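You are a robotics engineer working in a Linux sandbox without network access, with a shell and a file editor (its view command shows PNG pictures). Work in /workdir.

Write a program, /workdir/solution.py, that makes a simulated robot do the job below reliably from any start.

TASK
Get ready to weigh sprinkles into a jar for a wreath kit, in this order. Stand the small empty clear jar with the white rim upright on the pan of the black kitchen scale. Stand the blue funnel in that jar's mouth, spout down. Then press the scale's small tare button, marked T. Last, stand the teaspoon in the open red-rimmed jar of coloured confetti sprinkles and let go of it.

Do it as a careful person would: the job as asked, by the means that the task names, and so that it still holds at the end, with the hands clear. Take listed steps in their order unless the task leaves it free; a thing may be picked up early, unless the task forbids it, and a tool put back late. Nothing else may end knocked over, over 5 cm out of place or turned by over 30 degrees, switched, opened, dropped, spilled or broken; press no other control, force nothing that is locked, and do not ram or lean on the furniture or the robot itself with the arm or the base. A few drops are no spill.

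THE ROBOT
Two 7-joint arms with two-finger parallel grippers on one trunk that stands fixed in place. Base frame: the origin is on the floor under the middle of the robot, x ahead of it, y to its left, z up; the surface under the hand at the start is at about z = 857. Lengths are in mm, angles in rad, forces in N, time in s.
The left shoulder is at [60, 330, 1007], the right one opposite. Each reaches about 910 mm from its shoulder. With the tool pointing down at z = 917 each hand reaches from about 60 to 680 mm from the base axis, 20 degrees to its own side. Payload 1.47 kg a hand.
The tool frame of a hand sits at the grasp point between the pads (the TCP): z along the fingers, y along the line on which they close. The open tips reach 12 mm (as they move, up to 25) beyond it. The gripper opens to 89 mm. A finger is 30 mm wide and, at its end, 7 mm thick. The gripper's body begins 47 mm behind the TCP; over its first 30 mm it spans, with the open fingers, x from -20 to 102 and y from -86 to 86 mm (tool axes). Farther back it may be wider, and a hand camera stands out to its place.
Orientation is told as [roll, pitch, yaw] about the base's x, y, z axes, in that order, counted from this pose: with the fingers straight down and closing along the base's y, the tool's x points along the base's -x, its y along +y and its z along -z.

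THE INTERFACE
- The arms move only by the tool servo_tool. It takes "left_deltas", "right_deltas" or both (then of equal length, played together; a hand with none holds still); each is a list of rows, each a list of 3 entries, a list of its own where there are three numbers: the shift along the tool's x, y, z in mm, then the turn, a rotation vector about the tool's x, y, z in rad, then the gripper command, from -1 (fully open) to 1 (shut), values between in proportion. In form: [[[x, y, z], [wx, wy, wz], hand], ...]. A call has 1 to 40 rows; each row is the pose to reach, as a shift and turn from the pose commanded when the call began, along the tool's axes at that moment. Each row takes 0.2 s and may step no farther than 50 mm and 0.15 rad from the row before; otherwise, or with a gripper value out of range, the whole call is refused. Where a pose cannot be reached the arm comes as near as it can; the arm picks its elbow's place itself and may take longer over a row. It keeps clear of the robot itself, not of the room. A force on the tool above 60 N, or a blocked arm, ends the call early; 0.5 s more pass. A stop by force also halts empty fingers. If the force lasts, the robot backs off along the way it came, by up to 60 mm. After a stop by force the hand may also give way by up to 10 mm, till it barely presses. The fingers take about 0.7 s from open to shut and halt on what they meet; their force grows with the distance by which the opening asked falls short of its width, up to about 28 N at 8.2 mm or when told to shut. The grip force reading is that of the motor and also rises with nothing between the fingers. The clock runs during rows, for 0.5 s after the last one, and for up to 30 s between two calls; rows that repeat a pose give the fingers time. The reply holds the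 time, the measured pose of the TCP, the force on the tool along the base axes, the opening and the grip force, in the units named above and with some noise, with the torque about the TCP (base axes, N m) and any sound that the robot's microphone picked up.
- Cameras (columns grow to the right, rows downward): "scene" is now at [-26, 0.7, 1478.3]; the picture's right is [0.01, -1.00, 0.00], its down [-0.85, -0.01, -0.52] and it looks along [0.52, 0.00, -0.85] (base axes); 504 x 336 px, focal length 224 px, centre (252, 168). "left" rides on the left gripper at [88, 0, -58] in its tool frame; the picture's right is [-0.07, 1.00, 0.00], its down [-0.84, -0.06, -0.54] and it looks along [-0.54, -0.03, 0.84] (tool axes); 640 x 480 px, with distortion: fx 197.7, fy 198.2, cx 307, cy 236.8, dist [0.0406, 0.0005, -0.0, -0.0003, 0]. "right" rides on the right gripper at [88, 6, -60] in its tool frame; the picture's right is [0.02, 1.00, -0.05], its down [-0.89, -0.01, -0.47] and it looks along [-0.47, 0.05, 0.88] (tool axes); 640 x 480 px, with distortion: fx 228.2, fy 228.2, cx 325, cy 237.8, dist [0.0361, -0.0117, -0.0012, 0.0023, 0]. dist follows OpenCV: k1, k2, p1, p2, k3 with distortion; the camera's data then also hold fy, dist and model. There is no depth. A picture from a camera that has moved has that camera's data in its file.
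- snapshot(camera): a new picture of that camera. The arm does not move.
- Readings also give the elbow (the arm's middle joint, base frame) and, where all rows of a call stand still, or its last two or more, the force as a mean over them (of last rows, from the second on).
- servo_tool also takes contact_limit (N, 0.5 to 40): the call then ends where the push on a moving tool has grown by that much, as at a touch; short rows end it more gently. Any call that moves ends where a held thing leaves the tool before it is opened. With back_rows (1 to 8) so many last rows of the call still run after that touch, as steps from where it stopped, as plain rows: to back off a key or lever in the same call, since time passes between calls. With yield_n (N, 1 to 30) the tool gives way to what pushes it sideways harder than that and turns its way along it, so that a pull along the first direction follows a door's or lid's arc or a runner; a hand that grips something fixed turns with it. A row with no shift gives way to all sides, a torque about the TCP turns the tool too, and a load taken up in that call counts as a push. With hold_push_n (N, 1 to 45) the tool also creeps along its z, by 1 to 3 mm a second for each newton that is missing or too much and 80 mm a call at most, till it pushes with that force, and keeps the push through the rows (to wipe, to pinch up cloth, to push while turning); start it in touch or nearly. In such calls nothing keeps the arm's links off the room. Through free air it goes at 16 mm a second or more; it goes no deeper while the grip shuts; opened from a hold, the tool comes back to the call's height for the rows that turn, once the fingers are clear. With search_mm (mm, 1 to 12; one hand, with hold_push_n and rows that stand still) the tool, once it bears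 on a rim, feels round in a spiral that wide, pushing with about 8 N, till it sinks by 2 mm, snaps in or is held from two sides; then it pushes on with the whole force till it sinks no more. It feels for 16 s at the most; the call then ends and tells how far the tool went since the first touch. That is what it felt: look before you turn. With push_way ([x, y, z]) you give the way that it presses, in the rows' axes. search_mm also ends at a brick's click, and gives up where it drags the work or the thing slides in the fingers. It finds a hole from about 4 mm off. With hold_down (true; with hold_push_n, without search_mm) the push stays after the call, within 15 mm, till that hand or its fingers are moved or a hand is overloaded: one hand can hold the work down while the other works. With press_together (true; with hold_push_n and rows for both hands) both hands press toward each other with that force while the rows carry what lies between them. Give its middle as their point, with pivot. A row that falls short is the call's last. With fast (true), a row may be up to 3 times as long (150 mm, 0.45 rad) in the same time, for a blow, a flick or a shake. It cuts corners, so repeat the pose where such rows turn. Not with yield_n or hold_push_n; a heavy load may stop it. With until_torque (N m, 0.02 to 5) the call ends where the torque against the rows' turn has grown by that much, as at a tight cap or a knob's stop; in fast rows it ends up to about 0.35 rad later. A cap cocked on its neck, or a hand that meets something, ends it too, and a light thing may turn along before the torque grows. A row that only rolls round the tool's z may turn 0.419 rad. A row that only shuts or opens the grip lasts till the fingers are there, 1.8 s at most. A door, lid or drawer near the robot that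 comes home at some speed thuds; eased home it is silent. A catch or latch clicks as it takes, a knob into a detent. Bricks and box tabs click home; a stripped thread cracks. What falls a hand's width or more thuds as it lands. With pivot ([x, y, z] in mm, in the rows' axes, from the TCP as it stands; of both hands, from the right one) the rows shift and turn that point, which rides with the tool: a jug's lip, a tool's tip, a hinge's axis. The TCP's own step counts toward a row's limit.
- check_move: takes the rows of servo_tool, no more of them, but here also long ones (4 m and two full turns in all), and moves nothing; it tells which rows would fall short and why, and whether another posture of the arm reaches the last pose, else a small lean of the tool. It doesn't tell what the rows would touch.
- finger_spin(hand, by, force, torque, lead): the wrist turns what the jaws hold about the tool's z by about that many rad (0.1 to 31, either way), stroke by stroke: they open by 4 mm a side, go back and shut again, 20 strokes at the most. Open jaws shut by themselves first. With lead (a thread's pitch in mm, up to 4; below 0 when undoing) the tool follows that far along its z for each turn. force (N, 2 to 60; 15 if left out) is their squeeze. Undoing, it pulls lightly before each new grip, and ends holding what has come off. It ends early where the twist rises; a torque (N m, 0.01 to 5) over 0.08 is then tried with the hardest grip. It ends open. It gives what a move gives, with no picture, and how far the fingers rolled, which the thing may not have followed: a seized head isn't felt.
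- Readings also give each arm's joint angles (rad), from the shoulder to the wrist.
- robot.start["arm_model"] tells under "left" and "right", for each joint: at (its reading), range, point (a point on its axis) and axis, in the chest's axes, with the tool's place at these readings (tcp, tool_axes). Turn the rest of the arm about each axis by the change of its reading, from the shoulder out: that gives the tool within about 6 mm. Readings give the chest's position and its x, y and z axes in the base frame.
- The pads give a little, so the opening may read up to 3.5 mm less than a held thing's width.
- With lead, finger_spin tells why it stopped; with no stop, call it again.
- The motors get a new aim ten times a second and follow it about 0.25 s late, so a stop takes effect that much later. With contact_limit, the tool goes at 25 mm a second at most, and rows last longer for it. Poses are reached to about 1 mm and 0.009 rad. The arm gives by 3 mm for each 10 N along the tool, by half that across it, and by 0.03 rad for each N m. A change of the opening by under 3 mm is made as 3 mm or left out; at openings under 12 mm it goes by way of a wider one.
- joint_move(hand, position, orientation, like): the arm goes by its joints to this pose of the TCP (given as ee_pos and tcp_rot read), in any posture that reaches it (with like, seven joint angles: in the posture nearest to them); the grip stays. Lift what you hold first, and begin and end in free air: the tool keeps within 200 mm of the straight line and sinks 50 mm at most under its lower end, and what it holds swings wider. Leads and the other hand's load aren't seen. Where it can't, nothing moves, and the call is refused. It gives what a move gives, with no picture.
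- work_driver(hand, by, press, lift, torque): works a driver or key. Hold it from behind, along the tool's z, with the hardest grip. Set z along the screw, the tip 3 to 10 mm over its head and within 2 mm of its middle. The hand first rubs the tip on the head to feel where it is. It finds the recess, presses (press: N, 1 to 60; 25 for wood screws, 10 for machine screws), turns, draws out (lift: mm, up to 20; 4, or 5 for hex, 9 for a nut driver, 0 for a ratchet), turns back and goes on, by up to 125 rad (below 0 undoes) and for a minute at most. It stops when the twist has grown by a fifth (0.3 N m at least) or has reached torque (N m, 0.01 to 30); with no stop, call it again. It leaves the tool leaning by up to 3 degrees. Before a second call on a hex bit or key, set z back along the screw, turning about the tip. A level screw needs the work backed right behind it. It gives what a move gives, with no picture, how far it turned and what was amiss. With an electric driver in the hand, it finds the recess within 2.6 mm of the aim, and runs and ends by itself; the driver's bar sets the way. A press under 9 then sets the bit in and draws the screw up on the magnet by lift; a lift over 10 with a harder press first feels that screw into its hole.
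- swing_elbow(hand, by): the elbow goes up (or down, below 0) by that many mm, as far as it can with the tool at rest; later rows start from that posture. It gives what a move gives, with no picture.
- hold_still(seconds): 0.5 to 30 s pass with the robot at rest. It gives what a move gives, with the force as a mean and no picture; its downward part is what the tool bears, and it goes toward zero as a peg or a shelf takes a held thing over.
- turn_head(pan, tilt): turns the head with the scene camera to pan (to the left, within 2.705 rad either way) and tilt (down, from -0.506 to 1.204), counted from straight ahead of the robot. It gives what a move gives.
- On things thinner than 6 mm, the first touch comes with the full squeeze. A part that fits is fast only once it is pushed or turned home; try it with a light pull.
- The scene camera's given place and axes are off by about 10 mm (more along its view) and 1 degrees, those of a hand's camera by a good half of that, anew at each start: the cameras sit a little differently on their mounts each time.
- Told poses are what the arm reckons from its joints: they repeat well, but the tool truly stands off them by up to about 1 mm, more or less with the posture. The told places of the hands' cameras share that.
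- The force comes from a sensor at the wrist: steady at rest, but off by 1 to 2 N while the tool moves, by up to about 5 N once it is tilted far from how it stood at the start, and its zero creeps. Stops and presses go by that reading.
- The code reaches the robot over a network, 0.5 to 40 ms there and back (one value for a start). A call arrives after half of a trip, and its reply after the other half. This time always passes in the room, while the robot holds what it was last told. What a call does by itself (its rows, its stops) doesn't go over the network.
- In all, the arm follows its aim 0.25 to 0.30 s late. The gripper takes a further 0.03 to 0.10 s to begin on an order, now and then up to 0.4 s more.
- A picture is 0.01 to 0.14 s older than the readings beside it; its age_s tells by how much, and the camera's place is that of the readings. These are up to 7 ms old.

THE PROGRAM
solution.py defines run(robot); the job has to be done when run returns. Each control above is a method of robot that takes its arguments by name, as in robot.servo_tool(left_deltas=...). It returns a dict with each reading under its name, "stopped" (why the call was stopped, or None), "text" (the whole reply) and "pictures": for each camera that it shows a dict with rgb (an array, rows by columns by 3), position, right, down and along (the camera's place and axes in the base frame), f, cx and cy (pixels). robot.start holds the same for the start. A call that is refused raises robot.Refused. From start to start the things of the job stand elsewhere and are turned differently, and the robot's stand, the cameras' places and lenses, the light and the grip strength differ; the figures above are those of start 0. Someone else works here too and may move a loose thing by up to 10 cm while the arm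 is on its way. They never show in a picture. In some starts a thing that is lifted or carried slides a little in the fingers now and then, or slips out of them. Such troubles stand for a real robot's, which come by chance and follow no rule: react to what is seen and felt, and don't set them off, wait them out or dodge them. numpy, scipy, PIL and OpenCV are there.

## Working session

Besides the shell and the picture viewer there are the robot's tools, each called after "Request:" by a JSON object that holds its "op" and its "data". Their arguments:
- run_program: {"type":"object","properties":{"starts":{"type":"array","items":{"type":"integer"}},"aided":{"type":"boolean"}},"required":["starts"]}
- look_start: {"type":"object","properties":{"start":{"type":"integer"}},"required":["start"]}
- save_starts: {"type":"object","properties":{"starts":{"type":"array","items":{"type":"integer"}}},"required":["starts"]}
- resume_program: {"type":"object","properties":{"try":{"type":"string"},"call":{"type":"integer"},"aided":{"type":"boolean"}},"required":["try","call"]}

Start 0 reads:
clock: 0.0
left_ee_pos: [439.8, 222.3, 1169.9]
left_tcp_rot: [0.002, -0.002, -0.003]
left_force: [0.0, 0.0, 0.0]
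left_moment: [0.0, 0.0, 0.0]
left_grip_width: 88.9
left_finger_force: 0.0
left_joint angles: [1.77, -0.614, -0.963, 1.658, -0.513, 1.831, -2.384]
left_elbow: [131.1, 463.1, 1264.1]
right_ee_pos: [303.7, -101.7, 1195.5]
right_tcp_rot: [0.0, 0.0, 0.0]
right_force: [0.0, 0.0, 0.0]
right_moment: [0.0, 0.0, 0.0]
right_grip_width: 88.9
right_finger_force: 0.1
right_joint angles: [0.724, -0.387, 0.021, 1.759, 0.007, 1.77, -2.398]
right_elbow: [12.9, -370.2, 1298.0]
chest position: [0.0, -0.1, 1007.0]
chest axes: [[1.0, 0.0, 0.0], [0.0, 1.0, 0.0], [0.0, 0.0, 1.0]]
head pan, tilt: [0.009, 1.025]
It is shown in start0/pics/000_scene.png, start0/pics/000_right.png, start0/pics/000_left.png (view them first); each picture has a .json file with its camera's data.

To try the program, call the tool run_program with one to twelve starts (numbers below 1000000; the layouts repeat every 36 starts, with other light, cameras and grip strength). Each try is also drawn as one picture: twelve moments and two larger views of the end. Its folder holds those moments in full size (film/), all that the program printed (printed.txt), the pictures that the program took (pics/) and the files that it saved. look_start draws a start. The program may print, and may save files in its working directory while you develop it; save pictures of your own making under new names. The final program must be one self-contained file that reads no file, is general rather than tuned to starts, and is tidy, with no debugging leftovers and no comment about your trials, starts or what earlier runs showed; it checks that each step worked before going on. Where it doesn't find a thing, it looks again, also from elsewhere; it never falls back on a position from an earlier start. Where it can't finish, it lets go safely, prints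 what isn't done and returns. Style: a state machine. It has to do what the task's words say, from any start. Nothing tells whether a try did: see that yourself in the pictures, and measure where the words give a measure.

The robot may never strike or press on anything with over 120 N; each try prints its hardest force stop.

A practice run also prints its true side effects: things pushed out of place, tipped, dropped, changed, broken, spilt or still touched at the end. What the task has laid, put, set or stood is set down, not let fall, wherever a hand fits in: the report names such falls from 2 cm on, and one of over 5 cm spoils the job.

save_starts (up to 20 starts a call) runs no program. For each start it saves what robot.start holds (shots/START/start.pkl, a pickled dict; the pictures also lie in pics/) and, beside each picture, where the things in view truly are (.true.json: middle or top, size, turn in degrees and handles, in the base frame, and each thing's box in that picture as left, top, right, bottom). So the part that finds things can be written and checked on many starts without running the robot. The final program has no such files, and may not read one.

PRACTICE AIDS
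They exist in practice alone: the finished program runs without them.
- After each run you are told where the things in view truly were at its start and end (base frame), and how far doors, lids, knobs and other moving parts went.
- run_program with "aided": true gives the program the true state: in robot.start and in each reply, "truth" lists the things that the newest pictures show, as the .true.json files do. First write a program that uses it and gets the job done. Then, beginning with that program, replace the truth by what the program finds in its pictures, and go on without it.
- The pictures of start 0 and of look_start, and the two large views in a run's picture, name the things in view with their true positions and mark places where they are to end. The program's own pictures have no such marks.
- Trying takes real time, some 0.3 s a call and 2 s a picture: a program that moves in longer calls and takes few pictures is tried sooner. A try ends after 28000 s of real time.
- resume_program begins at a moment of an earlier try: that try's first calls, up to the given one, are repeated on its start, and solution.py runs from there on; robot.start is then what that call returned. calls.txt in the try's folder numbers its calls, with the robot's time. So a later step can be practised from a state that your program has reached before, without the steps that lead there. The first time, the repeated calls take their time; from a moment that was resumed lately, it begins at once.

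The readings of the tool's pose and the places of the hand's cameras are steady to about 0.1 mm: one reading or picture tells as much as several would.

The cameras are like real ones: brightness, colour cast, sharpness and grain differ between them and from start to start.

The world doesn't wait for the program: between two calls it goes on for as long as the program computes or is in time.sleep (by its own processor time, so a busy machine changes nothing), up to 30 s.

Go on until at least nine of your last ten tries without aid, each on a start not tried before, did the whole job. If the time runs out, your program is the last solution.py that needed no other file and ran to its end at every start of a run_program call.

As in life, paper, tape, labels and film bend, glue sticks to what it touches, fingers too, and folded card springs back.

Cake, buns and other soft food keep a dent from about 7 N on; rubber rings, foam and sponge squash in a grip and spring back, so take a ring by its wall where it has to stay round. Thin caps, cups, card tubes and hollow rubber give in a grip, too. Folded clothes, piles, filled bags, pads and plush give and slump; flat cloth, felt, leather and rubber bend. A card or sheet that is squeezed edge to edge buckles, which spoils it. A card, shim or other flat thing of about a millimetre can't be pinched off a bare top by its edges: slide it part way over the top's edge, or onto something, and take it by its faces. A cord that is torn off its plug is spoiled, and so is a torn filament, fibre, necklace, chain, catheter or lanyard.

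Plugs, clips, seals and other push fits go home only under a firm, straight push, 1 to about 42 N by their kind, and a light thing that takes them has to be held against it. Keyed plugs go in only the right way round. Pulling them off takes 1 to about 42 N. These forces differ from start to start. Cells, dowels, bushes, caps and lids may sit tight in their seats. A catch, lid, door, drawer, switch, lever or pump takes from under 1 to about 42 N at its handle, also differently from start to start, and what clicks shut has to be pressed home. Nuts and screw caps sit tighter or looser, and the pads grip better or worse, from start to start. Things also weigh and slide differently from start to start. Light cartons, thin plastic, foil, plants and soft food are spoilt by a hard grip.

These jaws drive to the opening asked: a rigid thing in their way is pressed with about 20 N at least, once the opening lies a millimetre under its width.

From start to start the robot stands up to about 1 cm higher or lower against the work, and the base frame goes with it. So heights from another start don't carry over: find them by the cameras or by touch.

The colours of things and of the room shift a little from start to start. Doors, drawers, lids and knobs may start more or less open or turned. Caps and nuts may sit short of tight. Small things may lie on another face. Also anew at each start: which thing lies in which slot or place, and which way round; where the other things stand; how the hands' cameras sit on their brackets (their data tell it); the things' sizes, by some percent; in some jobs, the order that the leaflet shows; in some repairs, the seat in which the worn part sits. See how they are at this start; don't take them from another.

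```bash
cd /workdir; ls -laR . | head -50; cat start0/pics/*.json; nproc; python3 -c "import cv2,scipy,numpy;print(cv2.__version__,scipy.__version__,numpy.__version__)"; pip list 2>/dev/null
```

```text
.:
total 16
drwxr-xr-x  4 agent agent 4096 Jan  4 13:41 .
drwxr-xr-x 22 root  root  4096 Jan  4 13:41 ..
drwxr-xr-x  2 agent agent 4096 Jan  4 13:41 pics
drwxr-xr-x  3 agent agent 4096 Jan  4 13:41 start0

./pics:
total 8
drwxr-xr-x 2 agent agent 4096 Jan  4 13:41 .
drwxr-xr-x 4 agent agent 4096 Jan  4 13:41 ..

./start0:
total 12
drwxr-xr-x 3 agent agent 4096 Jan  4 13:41 .
drwxr-xr-x 4 agent agent 4096 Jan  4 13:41 ..
drwxr-xr-x 2 agent agent 4096 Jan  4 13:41 pics

./start0/pics:
total 1152
drwxr-xr-x 2 agent agent   4096 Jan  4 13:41 .
drwxr-xr-x 3 agent agent   4096 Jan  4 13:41 ..
-rw-r--r-- 1 agent agent    273 Jan  1  1970 000_left.json
-rw-r--r-- 1 agent agent 438774 Jan  1  1970 000_left.png
-rw-r--r-- 1 agent agent    273 Jan  1  1970 000_right.json
-rw-r--r-- 1 agent agent 467655 Jan  1  1970 000_right.png
-rw-r--r-- 1 agent agent    191 Jan  1  1970 000_scene.json
-rw-r--r-- 1 agent agent 245251 Jan  1  1970 000_scene.png
{"position": [350.9, 221.1, 1227.6], "right": [0.0704, 0.9975, 0.0026], "down": [0.8414, -0.0609, 0.5371], "along": [0.5359, -0.0356, -0.8435], "f": 197.7, "cx": 307.0, "cy": 236.8, "fy": 198.2, "dist": [0.0406, 0.0005, -0.0, -0.0003, 0], "model": "radial", "age_s": 0.094}{"position": [214.6, -95.2, 1256.9], "right": [-0.017, 0.9986, 0.051], "down": [0.8854, -0.0086, 0.4648], "along": [0.4646, 0.053, -0.8839], "f": 228.2, "cx": 325.0, "cy": 237.8, "fy": 228.2, "dist": [0.0361, -0.0117, -0.0012, 0.0023, 0], "model": "radial", "age_s": 0.082}{"position": [-26.0, 0.7, 1478.3], "right": [0.0091, -1.0, 0.0], "down": [-0.8542, -0.0078, -0.5199],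 "along": [0.5198, 0.0048, -0.8543], "f": 224.1, "cx": 252.0, "cy": 168.0, "age_s": 0.094}2
4.12.0 1.16.1 2.3.5
```

View /workdir/start0/pics/000_scene.png

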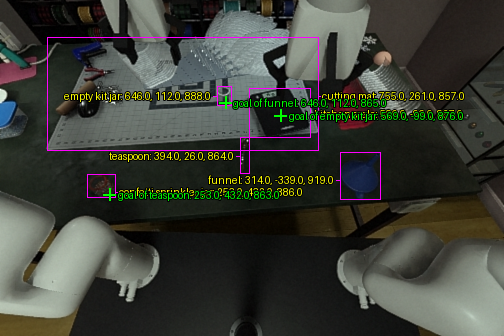

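View /workdir/start0/pics/000_right.png

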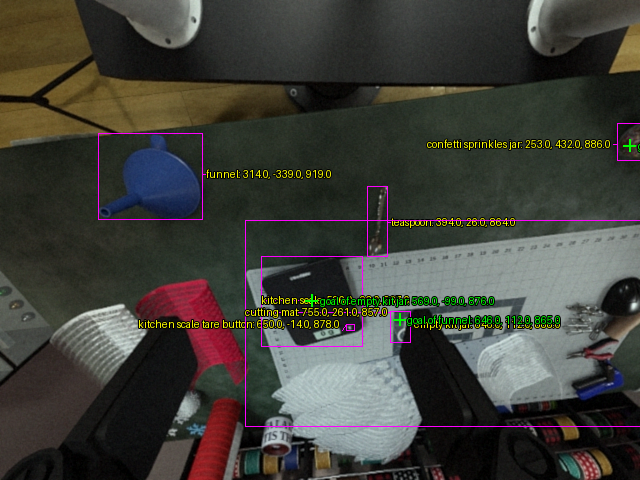

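View /workdir/start0/pics/000_left.png

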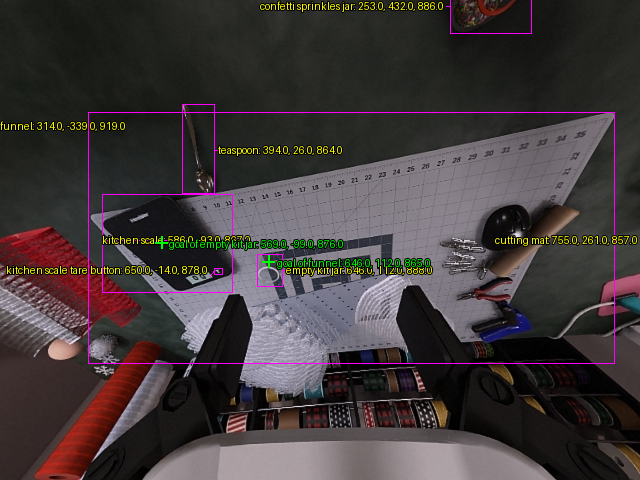

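Request:
{"op": "save_starts", "data": {"starts": [0,1,2,3,4,5,6,7,8,9,10,11,12,13,14,15,16,17,18,19]}}

```text
shots/0: start.pkl, pics/000_scene.true.json, pics/000_right.true.json, pics/000_left.true.json
shots/1: start.pkl, pics/000_scene.true.json, pics/000_right.true.json, pics/000_left.true.json
shots/2: start.pkl, pics/000_scene.true.json, pics/000_right.true.json, pics/000_left.true.json
shots/3: start.pkl, pics/000_scene.true.json, pics/000_right.true.json, pics/000_left.true.json
shots/4: start.pkl, pics/000_scene.true.json, pics/000_right.true.json, pics/000_left.true.json
shots/5: start.pkl, pics/000_scene.true.json, pics/000_right.true.json, pics/000_left.true.json
shots/6: start.pkl, pics/000_scene.true.json, pics/000_right.true.json, pics/000_left.true.json
shots/7: start.pkl, pics/000_scene.true.json, pics/000_right.true.json, pics/000_left.true.json
shots/8: start.pkl, pics/000_scene.true.json, pics/000_right.true.json, pics/000_left.true.json
shots/9: start.pkl, pics/000_scene.true.json, pics/000_right.true.json, pics/000_left.true.json
shots/10: start.pkl, pics/000_scene.true.json, pics/000_right.true.json, pics/000_left.true.json
shots/11: start.pkl, pics/000_scene.true.json, pics/000_right.true.json, pics/000_left.true.json
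shots/12: start.pkl, pics/000_scene.true.json, pics/000_right.true.json, pics/000_left.true.json
shots/13: start.pkl, pics/000_scene.true.json, pics/000_right.true.json, pics/000_left.true.json
shots/14: start.pkl, pics/000_scene.true.json, pics/000_right.true.json, pics/000_left.true.json
shots/15: start.pkl, pics/000_scene.true.json, pics/000_right.true.json, pics/000_left.true.json
shots/16: start.pkl, pics/000_scene.true.json, pics/000_right.true.json, pics/000_left.true.json
shots/17: start.pkl, pics/000_scene.true.json, pics/000_right.true.json, pics/000_left.true.json
shots/18: start.pkl, pics/000_scene.true.json, pics/000_right.true.json, pics/000_left.true.json
shots/19: start.pkl, pics/000_scene.true.json, pics/000_right.true.json, pics/000_left.true.json
```

```bash
cd /workdir; ls -R shots/0; cat shots/0/pics/*.true.json; python3 -c "
import pickle
d=pickle.load(open('shots/0/start.pkl','rb'))
for k,v in d.items():
    if k=='pictures':
        for c,p in v.items():
            print(c,{a:(b if a!='rgb' else b.shape) for a,b in p.items()})
    else: print(k,repr(v))
"
```

```text
shots/0:
pics
start.pkl

shots/0/pics:
000_left.json
000_left.png
000_left.true.json
000_right.json
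000_right.png
000_right.true.json
000_scene.json
000_scene.png
000_scene.true.json
{"time_s": 0.0, "things": [{"name": "empty kit jar", "centre": [646.0, 112.0, 888.0], "size": [52.0, 52.0, 60.0], "yaw": 66.0, "tilt": 0, "foot_top_z": [858.0, 918.0], "box": [257, 254, 282, 286]}, {"name": "kitchen scale pan", "top": [569.0, -99.0, 876.0], "size": [146.0, 140.0], "yaw": 109.0}, {"name": "funnel", "centre": [314.0, -339.0, 919.0], "size": [135.0, 115.0, 125.0], "yaw": 170.0, "tilt": 0, "foot_top_z": [856.0, 981.0], "box": [-38, 103, -13, 155]}, {"name": "kitchen scale tare button", "centre": [650.0, -14.0, 878.0], "handles": [[650.0, -14.0, 879.0]], "moves": "slides", "axis": [0.0, 0.0, -1.0], "now": -0.0, "shut_open": [0.0, 2.0], "box": [214, 268, 222, 274]}, {"name": "teaspoon", "centre": [394.0, 26.0, 864.0], "size": [140.0, 29.0, 14.0], "yaw": -4.0, "tilt": 0, "foot_top_z": [856.0, 871.0], "handles": [[375.0, 27.0, 863.0]], "box": [182, 104, 214, 193]}, {"name": "confetti sprinkles jar", "centre": [253.0, 432.0, 886.0], "size": [52.0, 52.0, 60.0], "yaw": 138.0, "tilt": 0, "foot_top_z": [856.0, 916.0], "box": [450, -18, 531, 33]}, {"name": "kitchen scale", "centre": [586.0, -93.0, 867.0], "size": [170.0, 220.0, 18.0], "yaw": 109.0, "tilt": 0, "foot_top_z": [858.0, 876.0], "box": [102, 194, 232, 292]}, {"name": "cutting mat", "centre": [755.0, 261.0, 857.0], "size": [930.0, 626.0, 2.0], "yaw": -83.0, "tilt": 0, "foot_top_z": [856.0, 858.0], "box": [88, 112, 614, 363]}]}{"time_s": 0.0, "things": [{"name": "empty kit jar", "centre": [646.0, 112.0, 888.0], "size": [52.0, 52.0, 60.0], "yaw": 66.0, "tilt": 0, "foot_top_z": [858.0, 918.0], "box": [390, 311, 410, 342]}, {"name": "kitchen scale pan", "top": [569.0, -99.0, 876.0], "size": [146.0, 140.0], "yaw": 109.0}, {"name": "funnel",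 "centre": [314.0, -339.0, 919.0], "size": [135.0, 115.0, 125.0], "yaw": 170.0, "tilt": 0, "foot_top_z": [856.0, 981.0], "box": [98, 133, 202, 219]}, {"name": "kitchen scale tare button", "centre": [650.0, -14.0, 878.0], "handles": [[650.0, -14.0, 879.0]], "moves": "slides", "axis": [0.0, 0.0, -1.0], "now": -0.0, "shut_open": [0.0, 2.0], "box": [346, 324, 354, 330]}, {"name": "teaspoon", "centre": [394.0, 26.0, 864.0], "size": [140.0, 29.0, 14.0], "yaw": -4.0, "tilt": 0, "foot_top_z": [856.0, 871.0], "handles": [[375.0, 27.0, 863.0]], "box": [367, 186, 387, 256]}, {"name": "confetti sprinkles jar", "centre": [253.0, 432.0, 886.0], "size": [52.0, 52.0, 60.0], "yaw": 138.0, "tilt": 0, "foot_top_z": [856.0, 916.0], "box": [617, 123, 673, 160]}, {"name": "kitchen scale", "centre": [586.0, -93.0, 867.0], "size": [170.0, 220.0, 18.0], "yaw": 109.0, "tilt": 0, "foot_top_z": [858.0, 876.0], "box": [261, 256, 362, 346]}, {"name": "cutting mat", "centre": [755.0, 261.0, 857.0], "size": [930.0, 626.0, 2.0], "yaw": -83.0, "tilt": 0, "foot_top_z": [856.0, 858.0], "box": [245, 220, 673, 426]}]}{"time_s": 0.0, "things": [{"name": "empty kit jar", "centre": [646.0, 112.0, 888.0], "size": [52.0, 52.0, 60.0], "yaw": 66.0, "tilt": 0, "foot_top_z": [858.0, 918.0], "box": [217, 86, 231, 105]}, {"name": "kitchen scale pan", "top": [569.0, -99.0, 876.0], "size": [146.0, 140.0], "yaw": 109.0}, {"name": "funnel", "centre": [314.0, -339.0, 919.0], "size": [135.0, 115.0, 125.0], "yaw": 170.0, "tilt": 0, "foot_top_z": [856.0, 981.0], "box": [340, 152, 380, 199]}, {"name": "kitchen scale tare button", "centre": [650.0, -14.0, 878.0], "handles": [[650.0, -14.0, 879.0]], "moves": "slides", "axis": [0.0, 0.0, -1.0], "now": -0.0, "shut_open": [0.0, 2.0]}, {"name": "teaspoon", "centre": [394.0, 26.0, 864.0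], "size": [140.0, 29.0, 14.0], "yaw": -4.0, "tilt": 0, "foot_top_z": [856.0, 871.0], "handles": [[375.0, 27.0, 863.0]], "box": [240, 137, 249, 173]}, {"name": "confetti sprinkles jar", "centre": [253.0, 432.0, 886.0], "size": [52.0, 52.0, 60.0], "yaw": 138.0, "tilt": 0, "foot_top_z": [856.0, 916.0], "box": [87, 174, 115, 197]}, {"name": "kitchen scale", "centre": [586.0, -93.0, 867.0], "size": [170.0, 220.0, 18.0], "yaw": 109.0, "tilt": 0, "foot_top_z": [858.0, 876.0], "box": [249, 88, 310, 137]}, {"name": "cutting mat", "centre": [755.0, 261.0, 857.0], "size": [930.0, 626.0, 2.0], "yaw": -83.0, "tilt": 0, "foot_top_z": [856.0, 858.0], "box": [47, 37, 318, 150]}]}stopped None
text 'clock: 0.0\nleft_ee_pos: [439.8, 222.3, 1169.9]\nleft_tcp_rot: [0.002, -0.002, -0.003]\nleft_force: [0.0, 0.0, 0.0]\nleft_moment: [0.0, 0.0, 0.0]\nleft_grip_width: 88.9\nleft_finger_force: 0.0\nleft_joint angles: [1.77, -0.614, -0.963, 1.658, -0.513, 1.831, -2.384]\nleft_elbow: [131.1, 463.1, 1264.1]\nright_ee_pos: [303.7, -101.7, 1195.5]\nright_tcp_rot: [0.0, 0.0, 0.0]\nright_force: [0.0, 0.0, 0.0]\nright_moment: [0.0, 0.0, 0.0]\nright_grip_width: 88.9\nright_finger_force: 0.1\nright_joint angles: [0.724, -0.387, 0.021, 1.759, 0.007, 1.77, -2.398]\nright_elbow: [12.9, -370.2, 1298.0]\nchest position: [0.0, -0.1, 1007.0]\nchest axes: [[1.0, 0.0, 0.0], [0.0, 1.0, 0.0], [0.0, 0.0, 1.0]]\nhead pan, tilt: [0.009, 1.025]'
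clock 0.0
left_ee_pos [439.8, 222.3, 1169.9]
left_tcp_rot [0.002, -0.002, -0.003]
left_force [0.0, 0.0, 0.0]
left_moment [0.0, 0.0, 0.0]
left_grip_width 88.9
left_finger_force 0.0
left_joint angles [1.77, -0.614, -0.963, 1.658, -0.513, 1.831, -2.384]
left_elbow [131.1, 463.1, 1264.1]
right_ee_pos [303.7, -101.7, 1195.5]
right_tcp_rot [0.0, 0.0, 0.0]
right_force [0.0, 0.0, 0.0]
right_moment [0.0, 0.0, 0.0]
right_grip_width 88.9
right_finger_force 0.1
right_joint angles [0.724, -0.387, 0.021, 1.759, 0.007, 1.77, -2.398]
right_elbow [12.9, -370.2, 1298.0]
chest position [0.0, -0.1, 1007.0]
chest axes [[1.0, 0.0, 0.0], [0.0, 1.0, 0.0], [0.0, 0.0, 1.0]]
head pan, tilt [0.009, 1.025]
scene {'position': array([-2.6000e+01,  7.0000e-01,  1.4783e+03]), 'right': array([ 0.0091, -1.    ,  0.    ]), 'down': array([-0.8542, -0.0078, -0.5199]), 'along': array([ 0.5198,  0.0048, -0.8543]), 'f': 224.1, 'cx': 252.0, 'cy': 168.0, 'age_s': 0.094, 'rgb': (336, 504, 3)}
right {'position': array([ 214.6,  -95.2, 1256.9]), 'right': array([-0.017 ,  0.9986,  0.051 ]), 'down': array([ 0.8854, -0.0086,  0.4648]), 'along': array([ 0.4646,  0.053 , -0.8839]), 'f': 228.2, 'cx': 325.0, 'cy': 237.8, 'fy': 228.2, 'dist': array([ 0.0361, -0.0117, -0.0012,  0.0023,  0.    ]), 'model': 'radial', 'age_s': 0.082, 'rgb': (480, 640, 3)}
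left {'position': array([ 350.9,  221.1, 1227.6]), 'right': array([0.0704, 0.9975, 0.0026]), 'down': array([ 0.8414, -0.0609,  0.5371]), 'along': array([ 0.5359, -0.0356, -0.8435]), 'f': 197.7, 'cx': 307.0, 'cy': 236.8, 'fy': 198.2, 'dist': array([ 0.0406,  0.0005, -0.    , -0.0003,  0.    ]), 'model': 'radial', 'age_s': 0.094, 'rgb': (480, 640, 3)}
arm_model {'left': {'at': [1.76994, -0.61453, -0.96377, 1.65824, -0.514, 1.83033, -2.38429], 'range': [[-3.05433, 3.05433], [-2.02458, 2.05949], [-3.05433, 3.05433], [-0.05236, 3.15905], [-3.05433, 3.05433], [-1.65806, 3.10669], [-3.05433, 3.05433]], 'point': [[60.0, 330.0, 0.0], [60.0, 330.0, 0.0], [93.4, 495.6, 239.4], [130.8, 463.1, 256.7], [384.3, 274.3, 409.7], [384.3, 274.3, 409.7], [439.5, 222.1, 312.7]], 'axis': [[0.0, 0.0, -1.0], [0.9802, -0.1978, 0.0], [-0.1141, -0.5652, -0.8171], [0.6919, 0.545, -0.4736], [-0.7003, 0.6663, -0.2563], [0.689, 0.7248, 0.0018], [-0.001, -0.0015, 1.0]], 'slides': [False, False, False, False, False, False, False], 'tcp': [439.7, 222.3, 162.9], 'tool_axes': [[-1.0, 0.0027, -0.001], [0.0027, 1.0, 0.0015], [0.001, 0.0015, -1.0]]}, 'right': {'at': [0.72361, -0.38816, 0.02042, 1.75859, 0.00768, 1.77064, -2.39791], 'range': [[-3.05433, 3.05433], [-2.02458, 2.05949], [-3.05433, 3.05433], [-0.05236, 3.15905], [-3.05433, 3.05433], [-1.65806, 3.10669], [-3.05433, 3.05433]], 'point': [[60.0, -330.0, 0.0], [60.0, -330.0, 0.0], [-23.1, -403.4, 271.2], [12.6, -370.4, 291.1], [247.8, -153.1, 435.2], [247.8, -153.1, 435.2], [303.8, -101.7, 338.2]], 'axis': [[0.0, 0.0, 1.0], [-0.662, 0.7495, 0.0], [-0.2837, -0.2506, 0.9256], [-0.676, 0.7368, -0.0077], [0.7211, 0.6637, 0.199], [-0.6772, 0.7358, -0.0002], [0.0005, 0.0002, -1.0]], 'slides': [False, False, False, False, False, False, False], 'tcp': [303.9, -101.6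, 188.4], 'tool_axes': [[-1.0, -0.0002, -0.0005], [-0.0002, 1.0, 0.0002], [0.0005, 0.0002, -1.0]]}}
```

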